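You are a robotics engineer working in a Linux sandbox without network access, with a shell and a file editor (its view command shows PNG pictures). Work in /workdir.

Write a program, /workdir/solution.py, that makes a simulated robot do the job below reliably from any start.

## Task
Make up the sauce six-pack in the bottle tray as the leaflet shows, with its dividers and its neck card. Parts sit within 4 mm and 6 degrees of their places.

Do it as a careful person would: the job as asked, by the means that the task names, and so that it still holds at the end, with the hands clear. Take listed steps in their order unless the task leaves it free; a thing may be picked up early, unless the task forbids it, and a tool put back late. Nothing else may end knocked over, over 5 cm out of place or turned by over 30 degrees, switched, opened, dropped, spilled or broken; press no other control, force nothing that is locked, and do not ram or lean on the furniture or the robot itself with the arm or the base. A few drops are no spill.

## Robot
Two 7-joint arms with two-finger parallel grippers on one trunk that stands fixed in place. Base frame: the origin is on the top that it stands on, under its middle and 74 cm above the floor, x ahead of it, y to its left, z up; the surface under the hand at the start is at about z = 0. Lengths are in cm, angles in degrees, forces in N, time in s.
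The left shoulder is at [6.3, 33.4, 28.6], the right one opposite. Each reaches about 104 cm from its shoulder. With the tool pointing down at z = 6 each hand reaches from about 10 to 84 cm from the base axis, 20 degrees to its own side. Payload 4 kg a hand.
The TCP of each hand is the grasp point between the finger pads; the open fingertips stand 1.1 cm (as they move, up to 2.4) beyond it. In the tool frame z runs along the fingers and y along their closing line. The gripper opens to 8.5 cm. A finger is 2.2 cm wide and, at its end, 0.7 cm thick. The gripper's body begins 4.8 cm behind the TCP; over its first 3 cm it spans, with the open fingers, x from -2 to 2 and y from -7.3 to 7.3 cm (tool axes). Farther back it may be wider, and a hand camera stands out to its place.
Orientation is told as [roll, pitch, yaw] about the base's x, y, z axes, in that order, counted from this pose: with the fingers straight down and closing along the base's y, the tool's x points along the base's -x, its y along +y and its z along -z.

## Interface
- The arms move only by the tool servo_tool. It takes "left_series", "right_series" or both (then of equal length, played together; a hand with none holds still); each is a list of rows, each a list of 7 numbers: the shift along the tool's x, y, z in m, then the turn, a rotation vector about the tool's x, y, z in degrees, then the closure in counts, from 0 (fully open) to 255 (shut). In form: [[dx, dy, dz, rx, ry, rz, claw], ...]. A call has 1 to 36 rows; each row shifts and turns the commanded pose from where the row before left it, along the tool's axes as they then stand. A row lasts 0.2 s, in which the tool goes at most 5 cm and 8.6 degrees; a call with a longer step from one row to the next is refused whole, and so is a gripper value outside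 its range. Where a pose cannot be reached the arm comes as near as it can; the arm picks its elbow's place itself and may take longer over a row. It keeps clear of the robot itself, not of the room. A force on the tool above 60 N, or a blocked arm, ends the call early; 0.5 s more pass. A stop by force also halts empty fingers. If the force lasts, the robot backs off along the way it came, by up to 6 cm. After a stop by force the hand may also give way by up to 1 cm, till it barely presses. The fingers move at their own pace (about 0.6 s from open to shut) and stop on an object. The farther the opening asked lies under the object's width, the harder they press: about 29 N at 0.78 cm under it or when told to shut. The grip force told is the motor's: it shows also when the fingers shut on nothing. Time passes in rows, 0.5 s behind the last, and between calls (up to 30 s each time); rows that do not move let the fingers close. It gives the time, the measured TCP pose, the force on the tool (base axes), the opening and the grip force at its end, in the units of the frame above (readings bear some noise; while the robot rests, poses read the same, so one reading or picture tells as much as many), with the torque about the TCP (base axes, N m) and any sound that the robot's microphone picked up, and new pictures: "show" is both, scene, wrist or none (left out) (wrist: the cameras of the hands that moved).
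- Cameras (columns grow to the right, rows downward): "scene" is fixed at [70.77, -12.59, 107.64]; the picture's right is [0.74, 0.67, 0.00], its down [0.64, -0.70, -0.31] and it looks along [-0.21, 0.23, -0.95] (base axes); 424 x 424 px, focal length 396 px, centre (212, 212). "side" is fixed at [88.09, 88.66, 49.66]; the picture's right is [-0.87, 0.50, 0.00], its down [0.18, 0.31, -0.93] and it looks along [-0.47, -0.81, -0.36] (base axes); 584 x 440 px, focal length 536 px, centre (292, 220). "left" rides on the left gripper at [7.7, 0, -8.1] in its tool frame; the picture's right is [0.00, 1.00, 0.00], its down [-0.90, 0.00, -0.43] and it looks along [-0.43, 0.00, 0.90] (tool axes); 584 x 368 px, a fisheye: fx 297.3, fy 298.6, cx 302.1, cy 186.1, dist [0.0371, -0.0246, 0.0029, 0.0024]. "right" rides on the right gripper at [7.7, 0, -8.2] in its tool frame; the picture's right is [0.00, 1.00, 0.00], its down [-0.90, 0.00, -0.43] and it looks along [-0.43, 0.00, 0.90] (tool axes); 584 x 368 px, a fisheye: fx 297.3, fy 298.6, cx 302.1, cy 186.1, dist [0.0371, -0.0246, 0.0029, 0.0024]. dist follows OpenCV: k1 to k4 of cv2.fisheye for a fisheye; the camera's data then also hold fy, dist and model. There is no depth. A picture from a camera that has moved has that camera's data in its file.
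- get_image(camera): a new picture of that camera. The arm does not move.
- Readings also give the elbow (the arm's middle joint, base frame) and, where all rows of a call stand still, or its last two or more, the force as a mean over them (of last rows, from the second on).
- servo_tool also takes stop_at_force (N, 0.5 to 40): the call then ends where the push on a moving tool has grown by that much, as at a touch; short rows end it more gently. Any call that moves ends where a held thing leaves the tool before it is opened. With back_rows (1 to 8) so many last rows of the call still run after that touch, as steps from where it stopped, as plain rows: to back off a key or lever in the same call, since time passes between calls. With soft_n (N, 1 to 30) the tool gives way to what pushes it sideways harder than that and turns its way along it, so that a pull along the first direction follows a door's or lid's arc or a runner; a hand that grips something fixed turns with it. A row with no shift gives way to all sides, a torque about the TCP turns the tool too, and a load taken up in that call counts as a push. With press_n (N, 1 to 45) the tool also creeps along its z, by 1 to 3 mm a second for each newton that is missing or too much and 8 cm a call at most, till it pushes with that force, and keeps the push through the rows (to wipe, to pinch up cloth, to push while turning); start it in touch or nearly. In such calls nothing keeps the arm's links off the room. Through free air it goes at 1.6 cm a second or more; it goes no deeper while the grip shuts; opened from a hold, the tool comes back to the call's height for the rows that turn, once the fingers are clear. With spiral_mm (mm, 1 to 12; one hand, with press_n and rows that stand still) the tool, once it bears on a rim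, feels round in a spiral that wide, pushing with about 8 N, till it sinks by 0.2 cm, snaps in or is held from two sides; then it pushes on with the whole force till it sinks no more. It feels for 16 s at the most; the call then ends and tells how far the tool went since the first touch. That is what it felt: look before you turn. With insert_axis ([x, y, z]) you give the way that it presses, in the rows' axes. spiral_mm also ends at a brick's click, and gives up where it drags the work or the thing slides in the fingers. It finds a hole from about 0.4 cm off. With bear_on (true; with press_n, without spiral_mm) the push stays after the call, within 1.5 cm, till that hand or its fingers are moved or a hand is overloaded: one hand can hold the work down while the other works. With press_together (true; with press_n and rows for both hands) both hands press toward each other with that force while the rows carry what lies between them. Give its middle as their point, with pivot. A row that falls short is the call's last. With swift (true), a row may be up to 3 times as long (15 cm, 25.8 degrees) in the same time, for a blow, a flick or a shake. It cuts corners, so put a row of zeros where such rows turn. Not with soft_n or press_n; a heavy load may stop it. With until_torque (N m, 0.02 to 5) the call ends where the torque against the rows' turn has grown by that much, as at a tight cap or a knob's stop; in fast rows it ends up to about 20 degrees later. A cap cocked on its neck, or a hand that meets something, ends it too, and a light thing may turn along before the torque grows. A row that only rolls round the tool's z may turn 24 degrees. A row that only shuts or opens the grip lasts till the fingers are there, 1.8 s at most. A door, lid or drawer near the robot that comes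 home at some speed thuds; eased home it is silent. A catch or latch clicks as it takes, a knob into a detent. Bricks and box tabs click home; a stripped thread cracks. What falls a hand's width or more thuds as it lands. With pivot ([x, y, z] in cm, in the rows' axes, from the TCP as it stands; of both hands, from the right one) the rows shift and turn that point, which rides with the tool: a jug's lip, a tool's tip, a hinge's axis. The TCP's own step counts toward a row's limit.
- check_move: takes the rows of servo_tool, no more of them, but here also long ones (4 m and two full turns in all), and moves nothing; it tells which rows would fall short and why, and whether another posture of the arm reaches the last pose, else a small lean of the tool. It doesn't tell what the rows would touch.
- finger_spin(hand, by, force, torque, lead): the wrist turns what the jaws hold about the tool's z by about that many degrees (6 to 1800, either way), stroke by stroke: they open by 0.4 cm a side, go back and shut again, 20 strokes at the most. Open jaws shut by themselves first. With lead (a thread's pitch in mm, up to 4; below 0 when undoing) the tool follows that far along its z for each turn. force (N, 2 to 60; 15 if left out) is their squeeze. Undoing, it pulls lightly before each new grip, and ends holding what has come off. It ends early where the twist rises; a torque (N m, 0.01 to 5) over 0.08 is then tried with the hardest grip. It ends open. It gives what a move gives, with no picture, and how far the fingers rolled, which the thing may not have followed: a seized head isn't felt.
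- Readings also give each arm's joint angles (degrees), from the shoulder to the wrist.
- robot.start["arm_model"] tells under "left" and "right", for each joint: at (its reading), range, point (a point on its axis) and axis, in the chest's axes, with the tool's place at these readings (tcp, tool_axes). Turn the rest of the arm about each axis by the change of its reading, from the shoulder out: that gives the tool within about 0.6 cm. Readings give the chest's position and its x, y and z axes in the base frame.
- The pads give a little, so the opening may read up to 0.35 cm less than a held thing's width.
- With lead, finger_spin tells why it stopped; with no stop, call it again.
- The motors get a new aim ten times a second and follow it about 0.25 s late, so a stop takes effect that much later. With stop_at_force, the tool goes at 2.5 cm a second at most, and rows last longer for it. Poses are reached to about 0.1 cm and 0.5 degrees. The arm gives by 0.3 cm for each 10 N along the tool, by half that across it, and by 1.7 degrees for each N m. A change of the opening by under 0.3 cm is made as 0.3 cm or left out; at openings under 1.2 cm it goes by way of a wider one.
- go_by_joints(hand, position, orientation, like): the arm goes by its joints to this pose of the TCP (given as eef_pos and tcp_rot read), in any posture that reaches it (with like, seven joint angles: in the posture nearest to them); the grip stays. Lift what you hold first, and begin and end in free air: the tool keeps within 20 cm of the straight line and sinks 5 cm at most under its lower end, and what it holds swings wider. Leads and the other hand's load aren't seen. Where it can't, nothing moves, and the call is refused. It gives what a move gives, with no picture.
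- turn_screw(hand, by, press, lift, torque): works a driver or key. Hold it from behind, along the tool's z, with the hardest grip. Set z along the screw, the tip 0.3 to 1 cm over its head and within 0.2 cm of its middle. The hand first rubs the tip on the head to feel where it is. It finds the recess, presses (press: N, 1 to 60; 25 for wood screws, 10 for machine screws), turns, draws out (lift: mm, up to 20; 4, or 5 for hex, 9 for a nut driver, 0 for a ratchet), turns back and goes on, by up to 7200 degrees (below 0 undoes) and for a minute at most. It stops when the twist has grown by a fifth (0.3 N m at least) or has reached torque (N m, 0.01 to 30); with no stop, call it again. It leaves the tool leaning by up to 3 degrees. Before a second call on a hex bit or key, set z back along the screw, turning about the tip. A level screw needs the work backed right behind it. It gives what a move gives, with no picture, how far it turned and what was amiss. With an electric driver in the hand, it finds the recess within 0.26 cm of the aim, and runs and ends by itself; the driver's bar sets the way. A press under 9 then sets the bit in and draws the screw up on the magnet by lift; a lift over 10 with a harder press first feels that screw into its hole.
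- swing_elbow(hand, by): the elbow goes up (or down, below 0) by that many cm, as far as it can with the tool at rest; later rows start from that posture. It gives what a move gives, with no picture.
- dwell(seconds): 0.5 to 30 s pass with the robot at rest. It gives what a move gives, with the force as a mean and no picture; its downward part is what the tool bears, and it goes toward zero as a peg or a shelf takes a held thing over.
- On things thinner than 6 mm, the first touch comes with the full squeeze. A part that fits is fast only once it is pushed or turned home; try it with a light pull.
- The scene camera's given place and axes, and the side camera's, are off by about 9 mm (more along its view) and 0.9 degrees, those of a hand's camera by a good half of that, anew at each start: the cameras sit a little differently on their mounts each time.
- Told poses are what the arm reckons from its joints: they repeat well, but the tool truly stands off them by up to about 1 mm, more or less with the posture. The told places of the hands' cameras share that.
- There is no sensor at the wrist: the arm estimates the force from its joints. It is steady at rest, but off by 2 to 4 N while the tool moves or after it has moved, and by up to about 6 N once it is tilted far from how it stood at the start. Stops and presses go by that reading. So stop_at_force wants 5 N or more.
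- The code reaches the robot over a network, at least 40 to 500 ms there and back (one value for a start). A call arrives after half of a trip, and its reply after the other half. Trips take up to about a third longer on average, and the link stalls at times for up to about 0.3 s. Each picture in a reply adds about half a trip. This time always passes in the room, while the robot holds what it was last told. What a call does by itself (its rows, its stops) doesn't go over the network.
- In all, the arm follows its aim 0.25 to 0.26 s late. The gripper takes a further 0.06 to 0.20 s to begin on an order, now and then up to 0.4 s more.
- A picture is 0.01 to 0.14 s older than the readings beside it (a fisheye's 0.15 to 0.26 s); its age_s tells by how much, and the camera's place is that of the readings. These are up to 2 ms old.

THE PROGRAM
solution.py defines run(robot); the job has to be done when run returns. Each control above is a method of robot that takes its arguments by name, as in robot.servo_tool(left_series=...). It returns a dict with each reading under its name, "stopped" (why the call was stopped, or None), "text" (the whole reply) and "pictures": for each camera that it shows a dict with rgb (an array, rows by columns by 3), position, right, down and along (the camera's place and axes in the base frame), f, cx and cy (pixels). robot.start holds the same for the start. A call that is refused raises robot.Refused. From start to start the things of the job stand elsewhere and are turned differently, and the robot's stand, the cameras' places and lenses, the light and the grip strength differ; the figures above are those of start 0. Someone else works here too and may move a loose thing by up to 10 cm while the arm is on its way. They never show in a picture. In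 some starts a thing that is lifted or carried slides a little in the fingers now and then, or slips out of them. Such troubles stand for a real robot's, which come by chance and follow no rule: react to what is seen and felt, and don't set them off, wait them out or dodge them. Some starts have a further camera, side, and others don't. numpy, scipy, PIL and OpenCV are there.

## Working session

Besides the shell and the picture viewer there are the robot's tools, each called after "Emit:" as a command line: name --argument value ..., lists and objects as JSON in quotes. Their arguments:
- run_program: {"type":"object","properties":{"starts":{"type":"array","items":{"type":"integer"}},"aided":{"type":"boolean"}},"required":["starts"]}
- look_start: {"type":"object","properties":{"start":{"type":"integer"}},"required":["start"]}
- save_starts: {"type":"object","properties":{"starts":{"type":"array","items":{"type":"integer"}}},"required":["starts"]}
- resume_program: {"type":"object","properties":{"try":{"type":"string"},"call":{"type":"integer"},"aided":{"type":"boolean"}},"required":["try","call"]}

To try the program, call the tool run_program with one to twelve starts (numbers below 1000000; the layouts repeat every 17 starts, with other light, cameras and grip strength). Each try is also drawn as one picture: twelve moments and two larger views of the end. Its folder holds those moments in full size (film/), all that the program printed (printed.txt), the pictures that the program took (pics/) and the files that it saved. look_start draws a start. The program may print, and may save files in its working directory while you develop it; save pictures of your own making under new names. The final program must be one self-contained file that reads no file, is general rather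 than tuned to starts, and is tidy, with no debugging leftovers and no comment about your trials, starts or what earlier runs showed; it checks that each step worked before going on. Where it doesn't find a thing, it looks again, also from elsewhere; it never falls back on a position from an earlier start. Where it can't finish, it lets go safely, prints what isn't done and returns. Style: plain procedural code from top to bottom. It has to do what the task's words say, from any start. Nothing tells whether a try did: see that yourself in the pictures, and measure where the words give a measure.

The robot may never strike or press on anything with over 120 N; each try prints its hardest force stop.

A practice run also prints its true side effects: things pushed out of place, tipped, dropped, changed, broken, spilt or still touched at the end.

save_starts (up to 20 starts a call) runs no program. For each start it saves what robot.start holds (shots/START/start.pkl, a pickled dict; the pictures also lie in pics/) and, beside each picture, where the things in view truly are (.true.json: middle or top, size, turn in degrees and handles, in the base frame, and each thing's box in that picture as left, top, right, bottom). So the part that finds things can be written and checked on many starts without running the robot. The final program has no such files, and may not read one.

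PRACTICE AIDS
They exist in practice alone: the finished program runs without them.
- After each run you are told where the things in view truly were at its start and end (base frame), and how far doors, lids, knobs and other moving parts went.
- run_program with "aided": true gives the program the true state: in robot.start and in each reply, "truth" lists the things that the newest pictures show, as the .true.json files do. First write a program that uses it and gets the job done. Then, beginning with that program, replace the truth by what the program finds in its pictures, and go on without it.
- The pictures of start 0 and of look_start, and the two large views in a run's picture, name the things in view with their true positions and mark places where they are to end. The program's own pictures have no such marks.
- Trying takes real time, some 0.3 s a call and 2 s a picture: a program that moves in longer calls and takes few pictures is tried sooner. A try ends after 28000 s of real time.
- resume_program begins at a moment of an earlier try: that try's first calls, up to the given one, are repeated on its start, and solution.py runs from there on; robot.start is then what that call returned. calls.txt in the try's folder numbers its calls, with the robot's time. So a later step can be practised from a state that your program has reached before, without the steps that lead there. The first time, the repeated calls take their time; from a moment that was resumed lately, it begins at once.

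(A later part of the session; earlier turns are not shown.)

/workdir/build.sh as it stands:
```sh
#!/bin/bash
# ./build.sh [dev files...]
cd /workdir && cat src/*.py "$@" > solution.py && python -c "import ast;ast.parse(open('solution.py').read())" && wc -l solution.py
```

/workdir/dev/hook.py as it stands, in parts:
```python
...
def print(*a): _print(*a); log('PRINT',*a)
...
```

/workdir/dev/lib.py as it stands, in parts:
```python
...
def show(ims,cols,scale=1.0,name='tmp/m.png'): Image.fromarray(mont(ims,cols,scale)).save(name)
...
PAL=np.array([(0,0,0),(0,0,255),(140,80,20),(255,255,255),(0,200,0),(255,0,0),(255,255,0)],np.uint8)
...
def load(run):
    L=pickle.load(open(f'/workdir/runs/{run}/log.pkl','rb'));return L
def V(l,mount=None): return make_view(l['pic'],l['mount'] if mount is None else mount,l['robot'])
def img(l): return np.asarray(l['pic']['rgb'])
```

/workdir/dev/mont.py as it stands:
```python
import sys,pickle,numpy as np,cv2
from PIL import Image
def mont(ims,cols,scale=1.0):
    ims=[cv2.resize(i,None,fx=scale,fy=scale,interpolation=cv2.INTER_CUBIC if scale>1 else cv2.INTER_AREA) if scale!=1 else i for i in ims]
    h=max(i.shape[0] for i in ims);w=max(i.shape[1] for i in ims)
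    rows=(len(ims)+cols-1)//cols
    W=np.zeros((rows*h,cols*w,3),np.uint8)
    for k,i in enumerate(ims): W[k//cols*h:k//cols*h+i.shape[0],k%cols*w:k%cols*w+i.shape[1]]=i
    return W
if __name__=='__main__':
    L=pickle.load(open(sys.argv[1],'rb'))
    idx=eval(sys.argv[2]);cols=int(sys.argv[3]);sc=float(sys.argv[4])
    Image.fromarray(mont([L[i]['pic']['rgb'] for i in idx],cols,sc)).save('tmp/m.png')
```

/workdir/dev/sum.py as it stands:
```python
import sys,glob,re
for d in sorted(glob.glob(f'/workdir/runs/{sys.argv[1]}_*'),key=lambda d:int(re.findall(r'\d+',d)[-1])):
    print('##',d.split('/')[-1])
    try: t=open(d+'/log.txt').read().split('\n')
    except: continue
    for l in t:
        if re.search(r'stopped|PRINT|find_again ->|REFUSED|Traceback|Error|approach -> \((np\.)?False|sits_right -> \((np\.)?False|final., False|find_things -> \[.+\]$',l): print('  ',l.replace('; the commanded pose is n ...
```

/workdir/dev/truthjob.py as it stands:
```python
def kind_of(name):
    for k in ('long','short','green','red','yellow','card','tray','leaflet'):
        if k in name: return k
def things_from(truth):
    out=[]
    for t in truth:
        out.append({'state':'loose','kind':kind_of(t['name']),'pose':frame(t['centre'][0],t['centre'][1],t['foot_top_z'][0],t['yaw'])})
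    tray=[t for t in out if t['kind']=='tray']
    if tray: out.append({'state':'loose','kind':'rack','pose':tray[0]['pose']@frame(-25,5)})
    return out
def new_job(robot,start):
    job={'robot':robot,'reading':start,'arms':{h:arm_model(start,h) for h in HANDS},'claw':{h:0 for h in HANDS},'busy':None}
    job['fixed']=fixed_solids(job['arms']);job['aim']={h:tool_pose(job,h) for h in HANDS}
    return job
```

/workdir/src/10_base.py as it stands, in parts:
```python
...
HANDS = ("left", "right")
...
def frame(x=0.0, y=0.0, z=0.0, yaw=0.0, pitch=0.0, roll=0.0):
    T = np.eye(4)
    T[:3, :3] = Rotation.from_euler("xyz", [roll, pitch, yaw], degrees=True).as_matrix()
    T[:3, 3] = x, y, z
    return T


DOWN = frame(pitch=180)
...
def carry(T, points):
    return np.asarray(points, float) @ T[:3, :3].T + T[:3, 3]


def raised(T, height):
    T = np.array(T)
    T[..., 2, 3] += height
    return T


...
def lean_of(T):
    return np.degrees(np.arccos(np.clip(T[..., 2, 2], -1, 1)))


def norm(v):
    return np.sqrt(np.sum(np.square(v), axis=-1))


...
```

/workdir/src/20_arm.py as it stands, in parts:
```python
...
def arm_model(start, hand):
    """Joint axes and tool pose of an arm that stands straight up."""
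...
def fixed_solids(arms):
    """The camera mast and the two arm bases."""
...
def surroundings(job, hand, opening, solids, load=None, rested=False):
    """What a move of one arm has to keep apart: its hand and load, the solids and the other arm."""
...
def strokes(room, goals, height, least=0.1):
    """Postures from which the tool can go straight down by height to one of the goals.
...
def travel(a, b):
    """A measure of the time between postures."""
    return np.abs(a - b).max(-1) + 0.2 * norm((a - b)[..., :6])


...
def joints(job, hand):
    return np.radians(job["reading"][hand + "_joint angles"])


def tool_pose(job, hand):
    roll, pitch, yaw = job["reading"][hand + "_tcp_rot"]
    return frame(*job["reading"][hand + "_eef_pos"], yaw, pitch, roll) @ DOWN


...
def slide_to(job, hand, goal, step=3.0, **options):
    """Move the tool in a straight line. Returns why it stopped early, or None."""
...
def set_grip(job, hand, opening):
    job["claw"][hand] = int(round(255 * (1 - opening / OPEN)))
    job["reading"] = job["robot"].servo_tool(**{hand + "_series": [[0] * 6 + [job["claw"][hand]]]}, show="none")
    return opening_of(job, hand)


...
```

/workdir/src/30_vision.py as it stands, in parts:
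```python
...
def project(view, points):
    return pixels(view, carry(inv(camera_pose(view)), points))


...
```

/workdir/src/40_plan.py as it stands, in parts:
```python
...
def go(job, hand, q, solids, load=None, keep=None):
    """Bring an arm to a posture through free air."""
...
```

```bash
cd /workdir && python dev/sum.py 009 135 | grep -v "stopped in row . (.* hand): the force" | cut -c1-135 | grep -v "Trying again" | head -70; cat > tmp/a.py <<'EOF'
exec(open('dev/lib.py').read())
ims=[]
for r,n in (('009_start2',25),('009_start5',25),('009_start19',25),('009_start12',25)):
    L=load(r);l=L[n];v=V(l)
    c=project(v,carry([t for t in l['things'] if t['kind']=='tray'][0]['pose'],[0,0,4])).astype(int)
    y0=max(c[1]-110,0);x0=max(c[0]-130,0)
    ims+=[img(l)[y0:y0+220,x0:x0+260],PAL[v['labels']][y0:y0+220,x0:x0+260]]
show(ims,4,1.2)
EOF
python tmp/a.py
```

```text
## 009_start2
   [ 132.2 c66] sits_right -> (False, [25], 'short loose at [20.18 22.39  3.2 ] yaw 179.9 lean 0 err [ 0.18 -0.01 -0.  ] dyaw -0.1 tilt
   [ 149.2 c75] find_again -> short loose at [21.16 50.09  3.5 ] yaw 89.1 lean 0 err [0.16 0.09 0.  ] dyaw -0.9 tilt 0 (0.3s)
   [ 361.1 c234] PRINT Stopped: the short divider does not go down into its place. Not done: short divider, short divider, green bottle
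## 009_start3
   [ 300.8 c134]   stopped go_by_joints stopped (left hand): the held thing left the tool
   [ 323.3 c145] find_again -> red loose at [51.24 30.23  2.33] yaw 140.0 lean 90 err [ 0.04 -0.07  0.03] dyaw 0.0 tilt 90 (0.3s)
   [ 323.3 c145] plan_step -> ('left', 'cost', 1.8, 'lean', 55, 'final', False, 'red loose at [51.24 30.23  2.33] yaw 140.0 lean 90 err
   [ 558.2 c246] PRINT The six-pack is made up.
## 009_start4
   [ 339.0 c202] PRINT The six-pack is made up.
## 009_start5
   [ 144.2 c64] sits_right -> (False, [25], 'short loose at [19.88 22.38  3.2 ] yaw -179.9 lean 0 err [ 0.18 -0.02 -0.  ] dyaw 0.1 tilt
   [ 212.8 c92] find_again -> short loose at [69.76  9.15  3.5 ] yaw 90.0 lean 0 err [ 50.06 -13.25   0.3 ] dyaw -90.0 tilt 0 (2.6s)
   [ 578.4 c329] approach -> (False, 'short lost at [20.84 49.88  3.5 ] yaw 89.9 lean 0 err [-3.06 -0.02  1.3 ] dyaw -0.1 tilt 90') (0.
   [ 643.5 c356] PRINT Stopped: the short divider is not to be found. Not done: short divider, short divider, green bottle, green bottl
## 009_start12
   [ 231.9 c121]   stopped servo_tool stopped in row 4 (right hand): the held thing left the tool
   [ 250.8 c132] find_again -> green loose at [37.02 -8.12  2.32] yaw -40.0 lean 90 err [ 0.02 -0.12  0.02] dyaw 0.0 tilt 90 (0.4s)
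   [ 265.8 c140] find_again -> yellow loose at [19.98 -2.16  2.32] yaw -20.0 lean 90 err [-0.02 -0.26  0.02] dyaw 0.0 tilt 90 (0.3s)
   [ 265.8 c140] plan_step -> ('right', 'cost', 2.2, 'lean', 55, 'final', False, 'green loose at [37.02 -8.12  2.32] yaw -40.0 lean 90 
   [ 317.5 c164]   stopped go_by_joints stopped (right hand): the held thing left the tool
   [ 335.6 c174] find_again -> green loose at [39.82 -4.09  6.45] yaw 0.0 lean 0 err [ 0.02  0.01 -0.05] dyaw 0.0 tilt 0 (0.3s)
   [ 422.0 c222] plan_step -> ('right', 'cost', 5.2, 'lean', 55, 'final', False, 'yellow loose at [19.98 -2.16  2.32] yaw -20.0 lean 90
   [ 463.8 c246]   stopped go_by_joints stopped (right hand): the held thing left the tool
   [ 489.7 c258] find_again -> yellow loose at [11.11  6.43  2.29] yaw 50.0 lean 90 err [ 0.11  0.23 -0.01] dyaw 0.0 tilt 90 (0.4s)
   [ 489.7 c258] PRINT Stopped: no arm can bring the yellow bottle to its place. Not done: yellow bottle, yellow bottle, neck card.
## 009_start15
   [ 119.3 c59]   stopped servo_tool stopped in row 4 (right hand): the held thing left the tool
   [ 140.9 c72] find_again -> short loose at [48.53 57.27  0.15] yaw 31.9 lean 90 err [23.53  7.27 -3.35] dyaw -58.1 tilt 0 (0.3s)
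   [ 140.9 c72] PRINT Stopped: no arm can bring the short divider to its place. Not done: short divider, short divider, green bottle, g
## 009_start16
   [ 107.8 c47] sits_right -> (False, [20], 'long loose at [20.01 25.    3.2 ] yaw 90.0 lean 0 err [ 0.01 -0.   -0.  ] dyaw 0.0 tilt 0'
   [ 124.8 c56] find_again -> long loose at [38.49 38.03  3.5 ] yaw 95.7 lean 0 err [18.49 13.03  0.3 ] dyaw 5.7 tilt 0 (0.3s)
   [ 124.8 c56] PRINT Stopped: no arm can bring the long divider to its place. Not done: long divider, short divider, short divider, gr
## 009_start17
   [ 385.6 c206] PRINT The six-pack is made up.
## 009_start18
   [ 389.3 c200] PRINT The six-pack is made up.
## 009_start19
   [ 126.7 c65] sits_right -> (False, [25], 'short loose at [19.89 22.4   3.2 ] yaw 180.0 lean 0 err [ 0.19 -0.1  -0.  ] dyaw -0.0 tilt
   [ 143.2 c74] find_again -> short loose at [41.78 34.62  3.5 ] yaw 88.6 lean 0 err [22.08 12.12  0.3 ] dyaw 88.6 tilt 0 (0.3s)
   [ 400.2 c272] PRINT Stopped: the short divider does not go down into its place. Not done: short divider, short divider, green bottle
## 009_start20
   [ 226.8 c118]   stopped servo_tool stopped in row 4 (left hand): the held thing left the tool
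   [ 246.1 c129] find_again -> green loose at [54.64 38.01  2.31] yaw 90.0 lean 90 err [0.04 0.11 0.01] dyaw 0.0 tilt 90 (0.3s)
   [ 246.1 c129] plan_step -> ('left', 'cost', 2.0, 'lean', 55, 'final', False, 'green loose at [54.64 38.01  2.31] yaw 90.0 lean 90 er
   [ 288.8 c153]   stopped servo_tool stopped in row 4 (left hand): the held thing left the tool
   [ 307.8 c164] find_again -> green loose at [54.67 25.15  6.45] yaw 0.0 lean 0 err [-0.03  0.05 -0.05] dyaw 0.0 tilt 0 (0.3s)
   [ 343.8 c187]   stopped servo_tool stopped in row 4 (left hand): the held thing left the tool
   [ 362.1 c198] find_again -> red loose at [51.4  41.34  2.29] yaw -150.0 lean 90 err [-0.1   0.04 -0.01] dyaw 0.0 tilt 90 (0.3s)
   [ 362.1 c198] plan_step -> ('left', 'cost', 1.9, 'lean', 55, 'final', False, 'red loose at [51.4  41.34  2.29] yaw -150.0 lean 90 er
   [ 409.3 c221]   stopped go_by_joints stopped (left hand): the held thing left the tool
   [ 428.9 c232] find_again -> red loose at [44.59 27.95  6.52] yaw 0.0 lean 0 err [-0.01  0.05  0.02] dyaw 0.0 tilt 0 (0.2s)
   [ 481.9 c260]   stopped go_by_joints stopped (right hand): the held thing left the tool
   [ 501.7 c270] find_again -> red loose at [30.7   3.62  2.3 ] yaw -80.0 lean 90 err [-0.1   0.22  0.  ] dyaw 0.0 tilt 90 (0.3s)
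   [ 501.7 c270] PRINT Stopped: no arm can bring the red bottle to its place. Not done: red bottle, yellow bottle, yellow bottle, neck 
## 009_start21
   [  87.8 c38]   stopped servo_tool stopped in row 4 (left hand): the held thing left the tool
   [ 108.4 c49] find_again -> long loose at [14.65 -7.64  3.5 ] yaw 44.9 lean 0 err [-0.35  0.36  0.  ] dyaw -0.1 tilt 5 (0.3s)
   [ 357.9 c197]   stopped servo_tool stopped in row 4 (left hand): the held thing left the tool
   [ 386.8 c208] find_again -> yellow loose at [76.65 14.97  6.45] yaw 0.0 lean 0 err [ 0.05  0.07 -0.05] dyaw 0.0 tilt 0 (0.2s)
   [ 454.3 c241] PRINT The six-pack is made up.
```

View /workdir/tmp/m.png

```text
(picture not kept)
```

```bash
cd /workdir
cat > tmp/a.py <<'EOF'
exec(open('dev/lib.py').read())
import re
for d in sorted(glob.glob('runs/00[89]_*')):
    r=d.split('/')[-1];L=load(r);out=[]
    for n,l in enumerate(L):
        if l['tag'].endswith('aim_at_tray'):
            T=tool_pose({'reading':l['r']},l['cam'])
            ts=[t for t in l['truth'] if t['foot_top_z'][0]>4 and 'leaf' not in t['name']]
            for t in ts:
                k=kind_of(t['name']);h={'card':5.7-3.2,'long':4.7-2.9,'short':4.7-2.9}.get(k,11.95-6.45)
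                g=carry(T,[0,0,1.2 if k=='card' else .9]);dd=np.array(t['centre'])-(g-[0,0,h])
                side=T[:3,1];al=np.cross(side,[0,0,1])
                if t['tilt']>0 or abs(dd[2])>.2: out.append((n,k,t['tilt'],np.array([dd@al,dd@side,dd[2]]).round(2),round(180-lean_of(T))))
    print(r,*out,sep='\n    ')
EOF
python tmp/a.py; grep -h SLID runs/007*/log.txt | cut -c1-110 | grep above
```

```text
008_start0
008_start1
    (45, 'red', 1, array([ 0.16, -0.12,  0.08]), 0)
    (49, 'yellow', 0, array([-0.02, -0.08, -0.36]), 0)
    (53, 'yellow', 1, array([ 0.08, -0.11,  0.01]), 0)
008_start11
    (67, 'yellow', 1, array([-0.01, -0.05,  0.01]), 0)
    (71, 'yellow', 1, array([-0.07, -0.04,  0.06]), 0)
008_start9
    (37, 'green', 1, array([-0.03,  0.05,  0.08]), 10)
009_start12
    (29, 'short', 2, array([ 2.24, -0.05, -0.23]), 20)
    (59, 'green', 1, array([ 0.01, -0.1 , -0.  ]), 0)
    (67, 'red', 0, array([ 0.06, -0.03, -0.49]), 0)
009_start15
009_start16
009_start17
    (33, 'green', 1, array([-0.  , -0.1 ,  0.01]), 0)
    (41, 'green', 1, array([-0.12, -0.1 ,  0.07]), 0)
    (49, 'red', 1, array([ 0.02, -0.09,  0.1 ]), 0)
    (53, 'yellow', 1, array([-0.02, -0.11, -0.04]), 0)
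    (57, 'yellow', 1, array([-0.  , -0.14, -0.08]), 0)
009_start18
    (37, 'green', 1, array([ 0.  ,  0.01, -0.05]), 0)
    (53, 'yellow', 1, array([ 0.11, -0.11, -0.08]), 0)
009_start19
    (19, 'long', 4, array([ 4.84, -0.06, -0.4 ]), 20)
    (45, 'short', 4, array([ 2.33,  0.01, -0.18]), 20)
009_start2
    (24, 'short', 1, array([ 2.37, -0.03, -0.03]), 20)
009_start20
009_start21
    (31, 'short', 4, array([ 2.14, -0.02, -0.38]), 0)
    (44, 'green', 1, array([-0.04,  0.04,  0.12]), 0)
    (52, 'red', 1, array([ 0.05,  0.02, -0.08]), 0)
009_start3
    (53, 'red', 0, array([ 0.16, -0.02, -0.23]), 0)
009_start4
    (33, 'green', 1, array([-0.03,  0.07, -0.03]), 0)
    (37, 'green', 0, array([-0.17,  0.04, -0.24]), 0)
    (53, 'yellow', 1, array([-0.2 , -0.01,  0.05]), 10)
009_start5
    (53, 'short', 2, array([ 2.22, -0.01, -0.17]), 20)
   above t 141.8 off [ 0.01 -0.17 -0.39] tilt 5 open 0.28 26.6 F [-0.6, 0.4, -0.6] SLID
   above t 136.0 off [-0.15 -0.02 -0.35] tilt 1 open 2.56 39.8 F [-1.3, -0.3, -1.8] SLID
   above t 158.9 off [ 0.    0.02 -0.47] tilt 0 open 2.56 39.6 F [-0.8, -0.3, -0.2] SLID
   above t 75.5 off [ 0.03 -0.04 -0.4 ] tilt 0 open 0.27 26.0 F [1.5, 0.5, -0.8] SLID
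   above t 119.6 off [-0.   -0.03 -0.29] tilt 3 open 0.27 25.1 F [0.0, 0.7, -0.2] SLID
   above t 214.6 off [-0.18  0.04 -0.31] tilt 1 open 2.57 30.8 F [1.7, -0.4, -2.4] SLID
```

```bash
cd /workdir && cat > dev/e6.py <<'EOF'

def run(robot):
    start = robot.start
    job = {"robot": robot, "reading": start, "arms": {hand: arm_model(start, hand) for hand in HANDS},
           "claw": dict.fromkeys(HANDS, 0), "mounts": {}, "things": [], "calibrated": [], "busy": None, "held": None}
    job["fixed"] = fixed_solids(job["arms"])
    job["aim"] = {hand: tool_pose(job, hand) for hand in HANDS}
    def tr(tag):
        t=robot.get_image(camera='scene')['truth']+robot.get_image(camera='right')['truth']
        t=[x for x in t if 'short' in x['name']]; t=min(t,key=lambda x:norm(np.array(x['centre'])-job['aim']['right'][:3,3]))
        print(tag,t['centre'],t['yaw'],t['tilt'],t['foot_top_z'],job['reading']['right_opening'],job['reading']['right_grip_force'],job['reading']['right_ft_force'],job['reading']['text'].split('\n')[0][:100])
        return t
    h='right'
    mode=0 if abs(start['truth'][0]['centre'][0])>0 and 'side' in start['pictures'] and start['left_eef_pos'][0]==48.23 else 1
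    slide_to(job,h,frame(39,-17.8,15)@frame(yaw=90)@DOWN);set_grip(job,h,2.6)
    slide_to(job,h,frame(39,-17.8,6.2)@frame(yaw=90)@DOWN);set_grip(job,h,0)
    slide_to(job,h,frame(39,-17.8,12)@frame(yaw=90)@DOWN)
    slide_to(job,h,frame(36,-36,12)@frame(yaw=90)@DOWN)
    slide_to(job,h,frame(36,-36,5.6)@frame(yaw=90,roll=25)@DOWN,stop_at_force=8);set_grip(job,h,7)
    slide_to(job,h,frame(36,-36,14)@frame(yaw=90)@DOWN);set_grip(job,h,7.2)
    t=tr('laid')
    for width in (5.6,):
        G=frame(t['centre'][0],t['centre'][1]-3,0,90)@DOWN
        slide_to(job,h,raised(G,8));print(slide_to(job,h,raised(G,0.8),stop_at_force=6),tool_pose(job,h)[:3,3])
        slide_to(job,h,raised(G,1.95));set_grip(job,h,width);tr('pinched')
        slide_to(job,h,raised(G,5),1.0);tr('lifted')
        slide_to(job,h,raised(G,12)@frame(roll=40));tr('turned')
        slide_to(job,h,raised(G,5));slide_to(job,h,raised(G,2),stop_at_force=6);set_grip(job,h,7.2);slide_to(job,h,raised(G,12));t=tr('down')
    print(t)
EOF
./build.sh dev/e6.py
```

```text
1468 solution.py
```

Emit:
run_program --starts '[0]' --aided true

```text
start 0: the program ran to its end; ended at 26 s after 30 calls; force stops 0; side effects: none; picture: runs/010_start0/film.png
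truly, at the start (base frame, cm): long divider middle [31.0, -20.0, 3.5], turned 90.0 degrees; short divider middle [39.0, -20.0, 3.5], turned 90.0 degrees; short divider middle [35.0, -20.0, 3.5], turned 90.0 degrees; red sauce bottle middle [41.4, 20.9, 6.5], turned -20.0 degrees; red sauce bottle middle [58.2, 26.0, 6.5], turned -12.0 degrees; green sauce bottle middle [26.8, 43.4, 6.5], turned -167.0 degrees; green sauce bottle middle [33.3, 29.6, 6.5], turned 26.0 degrees; yellow sauce bottle middle [56.0, -2.1, 6.5], turned 148.0 degrees; yellow sauce bottle middle [48.3, 37.5, 6.5], turned -34.0 degrees; neck card middle [52.5, -20.0, 3.2], turned -161.0 degrees; bottle tray middle [40.0, 5.0, 2.6], turned 90.0 degrees; six-pack leaflet middle [18.2, 1.0, 13.3], turned 92.0 degrees
truly, at the end (base frame, cm): long divider middle [31.0, -20.0, 3.5], turned 90.0 degrees; short divider middle [36.4, -33.3, 2.9], turned 90.0 degrees; short divider middle [35.0, -20.0, 3.5], turned 90.0 degrees; red sauce bottle middle [41.4, 20.9, 6.5], turned -20.0 degrees; red sauce bottle middle [58.2, 26.0, 6.5], turned -12.0 degrees; green sauce bottle middle [26.8, 43.4, 6.5], turned -167.0 degrees; green sauce bottle middle [33.3, 29.6, 6.5], turned 26.0 degrees; yellow sauce bottle middle [56.0, -2.1, 6.5], turned 148.0 degrees; yellow sauce bottle middle [48.3, 37.5, 6.5], turned -34.0 degrees; neck card middle [52.5, -20.0, 3.2], turned -161.0 degrees; six-pack leaflet middle [18.2, 1.0, 13.3], turned 92.0 degrees; bottle tray middle [40.0, 5.0, 2.6], turned 90.0 degrees
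laid [36.3, -33.3, 2.9] 90.0 1 [0.0, 5.8] 7.28 0.1 [-0.3, 3.0, -2.2] t: 14.9
fell short [ 36.12 -32.62  10.84]
pinched [36.3, -33.3, 2.9] 90.0 1 [0.0, 5.8] 5.61 0.1 [1.3, 3.0, -0.8] t: 18.9
lifted [36.3, -33.3, 2.9] 90.0 1 [0.0, 5.8] 5.61 0.1 [2.2, 0.9, -1.0] t: 20.0
turned [36.3, -33.3, 2.9] 90.0 1 [0.0, 5.8] 5.61 0.1 [1.5, 2.0, -3.2] t: 21.7
down [36.3, -33.3, 2.9] 90.0 1 [0.0, 5.8] 7.19 0.1 [0.6, 0.3, -3.1] t: 25.8
{'name': 'short divider', 'centre': [36.3, -33.3, 2.9], 'size': [11.9, 0.3, 5.8], 'yaw': 90.0, 'tilt': 1, 'foot_top_z': [0.0, 5.8]}
```

```bash
cd /workdir && python - <<'EOF'
s=open('dev/e6.py').read()
a=s.index("    slide_to(job,h,frame(39,-17.8,15)")
s=s[:a]+'''    def to(G):
        q,i,c=strokes(surroundings(job,h,3,[]),[G,G@frame(yaw=180)],0);k=np.argmin(c+.3*travel(joints(job,h),q));go(job,h,q[k],[]);return [G,G@frame(yaw=180)][i[k]]
    G=to(frame(39,-17.8,15)@frame(yaw=90)@DOWN);set_grip(job,h,2.6)
    slide_to(job,h,raised(G,-8.8));set_grip(job,h,0)
    slide_to(job,h,G)
    G=frame(-3,-16)@G;slide_to(job,h,G)
    slide_to(job,h,raised(G,-9.3),stop_at_force=8);set_grip(job,h,3)
    slide_to(job,h,frame(5,0,0)@raised(G,-9.3),1.0);slide_to(job,h,G);set_grip(job,h,7.2)
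    t=tr('laid')
    for width in ((5.6,) if 'side' in start['pictures'] and start['left_eef_pos'][0]==48.23 else (0,)):
        G=raised(to(frame(t['centre'][0],t['centre'][1]-3,10,t['yaw'])@DOWN),-10)
        print(slide_to(job,h,raised(G,0.8),stop_at_force=6),tool_pose(job,h)[:3,3])
        slide_to(job,h,raised(G,1.9));set_grip(job,h,width);tr('pinched')
        slide_to(job,h,raised(G,5),1.0);tr('lifted')
        slide_to(job,h,raised(G,12)@frame(roll=40));tr('turned')
        slide_to(job,h,raised(G,5));slide_to(job,h,raised(G,2),stop_at_force=6);set_grip(job,h,7.2);slide_to(job,h,raised(G,12));t=tr('down')
    print(t)
'''
open('dev/e6.py','w').write(s)
EOF
./build.sh dev/e6.py
```

```text
1470 solution.py
```

Emit:
run_program --starts '[0,17]' --aided true

```text
start 0: the program ran to its end; ended at 41 s after 31 calls; force stops 0; side effects: none; picture: runs/011_start0/film.png
truly, at the start (base frame, cm): long divider middle [31.0, -20.0, 3.5], turned 90.0 degrees; short divider middle [39.0, -20.0, 3.5], turned 90.0 degrees; short divider middle [35.0, -20.0, 3.5], turned 90.0 degrees; red sauce bottle middle [41.4, 20.9, 6.5], turned -20.0 degrees; red sauce bottle middle [58.2, 26.0, 6.5], turned -12.0 degrees; green sauce bottle middle [26.8, 43.4, 6.5], turned -167.0 degrees; green sauce bottle middle [33.3, 29.6, 6.5], turned 26.0 degrees; yellow sauce bottle middle [56.0, -2.1, 6.5], turned 148.0 degrees; yellow sauce bottle middle [48.3, 37.5, 6.5], turned -34.0 degrees; neck card middle [52.5, -20.0, 3.2], turned -161.0 degrees; bottle tray middle [40.0, 5.0, 2.6], turned 90.0 degrees; six-pack leaflet middle [18.2, 1.0, 13.3], turned 92.0 degrees
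truly, at the end (base frame, cm): long divider middle [31.0, -20.0, 3.5], turned 90.0 degrees; short divider middle [33.9, -33.5, 0.2], turned 90.0 degrees; short divider middle [35.0, -20.0, 3.5], turned 90.0 degrees; red sauce bottle middle [41.4, 20.9, 6.5], turned -20.0 degrees; red sauce bottle middle [58.2, 26.0, 6.5], turned -12.0 degrees; green sauce bottle middle [26.8, 43.4, 6.5], turned -167.0 degrees; green sauce bottle middle [33.3, 29.6, 6.5], turned 26.0 degrees; yellow sauce bottle middle [56.0, -2.1, 6.5], turned 148.0 degrees; yellow sauce bottle middle [48.3, 37.5, 6.5], turned -34.0 degrees; neck card middle [52.5, -20.0, 3.2], turned -161.0 degrees; six-pack leaflet middle [18.2, 1.0, 13.3], turned 92.0 degrees
laid [38.8, -36.0, 0.2] 91.0 90 [0.0, 0.3] 7.24 0.1 [1.1, 0.9, -1.1] t: 21.8
stopped in row 4 (right hand): the force on the tool changed by as much as was asked; the commanded pose now lies on the row's line, as far along as the tool got [ 38.85 -39.     1.8 ]
pinched [33.8, -33.5, 0.2] 90.0 90 [0.0, 0.3] 5.76 3.3 [-1.1, 1.9, 5.1] t: 29.6
lifted [33.9, -33.5, 0.2] 90.0 90 [0.0, 0.3] 5.63 0.1 [1.3, 1.3, -2.9] t: 31.3
turned [33.9, -33.5, 0.2] 90.0 90 [0.0, 0.3] 5.63 0.1 [-0.1, 1.3, -2.2] t: 33.6
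down [33.9, -33.5, 0.2] 90.0 90 [0.0, 0.3] 7.24 0.0 [0.5, -0.6, -2.0] t: 40.7
{'name': 'short divider', 'centre': [33.9, -33.5, 0.2], 'size': [11.9, 0.3, 5.8], 'yaw': 90.0, 'tilt': 90, 'foot_top_z': [0.0, 0.3]}

start 17: the program ran to its end; ended at 45 s after 31 calls; force stops 0; side effects: none; picture: runs/011_start17/film.png
truly, at the start (base frame, cm): long divider middle [31.0, -20.0, 3.5], turned 90.0 degrees; short divider middle [39.0, -20.0, 3.5], turned 90.0 degrees; short divider middle [35.0, -20.0, 3.5], turned 90.0 degrees; red sauce bottle middle [41.4, 20.8, 6.5], turned -20.0 degrees; red sauce bottle middle [58.2, 26.0, 6.5], turned -12.0 degrees; green sauce bottle middle [26.8, 43.4, 6.5], turned -167.0 degrees; green sauce bottle middle [33.4, 29.6, 6.5], turned 26.0 degrees; yellow sauce bottle middle [56.0, -2.1, 6.5], turned 148.0 degrees; yellow sauce bottle middle [48.3, 37.5, 6.5], turned -34.0 degrees; neck card middle [52.5, -20.0, 3.2], turned -161.0 degrees; bottle tray middle [40.0, 5.0, 2.6], turned 90.0 degrees; six-pack leaflet middle [18.2, 1.0, 13.3], turned 92.0 degrees
truly, at the end (base frame, cm): long divider middle [31.0, -20.0, 3.5], turned 90.0 degrees; short divider middle [38.5, -36.0, 0.2], turned 91.0 degrees; short divider middle [35.0, -20.0, 3.5], turned 90.0 degrees; red sauce bottle middle [41.4, 20.8, 6.5], turned -20.0 degrees; red sauce bottle middle [58.2, 26.0, 6.5], turned -12.0 degrees; green sauce bottle middle [26.8, 43.4, 6.5], turned -167.0 degrees; green sauce bottle middle [33.4, 29.6, 6.5], turned 26.0 degrees; yellow sauce bottle middle [56.0, -2.1, 6.5], turned 148.0 degrees; yellow sauce bottle middle [48.3, 37.5, 6.5], turned -34.0 degrees; neck card middle [52.5, -20.0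, 3.2], turned -161.0 degrees; bottle tray middle [40.0, 5.0, 2.6], turned 90.0 degrees; six-pack leaflet middle [18.2, 1.0, 13.3], turned 92.0 degrees
laid [38.6, -36.0, 0.2] 91.0 90 [0.0, 0.3] 7.24 0.2 [2.3, 0.6, 0.3] t: 22.5
stopped in row 4 (right hand): the force on the tool changed by as much as was asked; the commanded pose now lies on the row's line, as far along as the tool got [ 38.62 -39.02   1.63]
pinched [38.5, -36.0, 0.2] 91.0 90 [0.0, 0.3] 5.8 30.5 [-1.5, 0.3, 4.1] t: 31.8
lifted [38.5, -36.0, 3.2] 91.0 90 [3.0, 3.3] 5.8 30.4 [0.6, 0.2, -1.2] t: 33.8
turned [37.4, -36.0, 10.6] 91.0 130 [8.6, 12.6] 5.8 30.7 [1.8, 0.0, 0.5] t: 36.5
down [38.5, -36.0, 0.2] 91.0 90 [0.0, 0.3] 7.28 0.0 [0.1, 0.6, -1.2] t: 43.9
{'name': 'short divider', 'centre': [38.5, -36.0, 0.2], 'size': [11.9, 0.3, 5.8], 'yaw': 91.0, 'tilt': 90, 'foot_top_z': [0.0, 0.3]}
```

```bash
cd /workdir && ls runs/011_start0/pics | grep png | tr '\n' ' '; tail -22 runs/011_start0/calls.txt | cut -c1-150 | head -12; cat > tmp/a.py <<'EOF'
exec(open('dev/lib.py').read())
ims=[np.array(Image.open(f).convert('RGB'))[40:,130:470] for r in ('011_start0','011_start17') for f in sorted(glob.glob(f'runs/{r}/pics/*right.png'))[1:5]]
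show(ims,4,0.9)
EOF
python tmp/a.py
```

```text
000_left.png 000_right.png 000_scene.png 000_side.png 015_scene.png 016_right.png 022_scene.png 023_right.png 025_scene.png 026_right.png 028_scene.png 029_right.png 035_scene.png 036_right.png 10 20.4 s servo_tool
11 21.8 s servo_tool
12 21.9 s get_image
13 22.1 s get_image
14 23.5 s go_by_joints
15 27.8 s servo_tool
16 28.6 s servo_tool
17 29.6 s servo_tool
18 29.7 s get_image
19 29.9 s get_image
20 31.3 s servo_tool
21 31.4 s get_image
```

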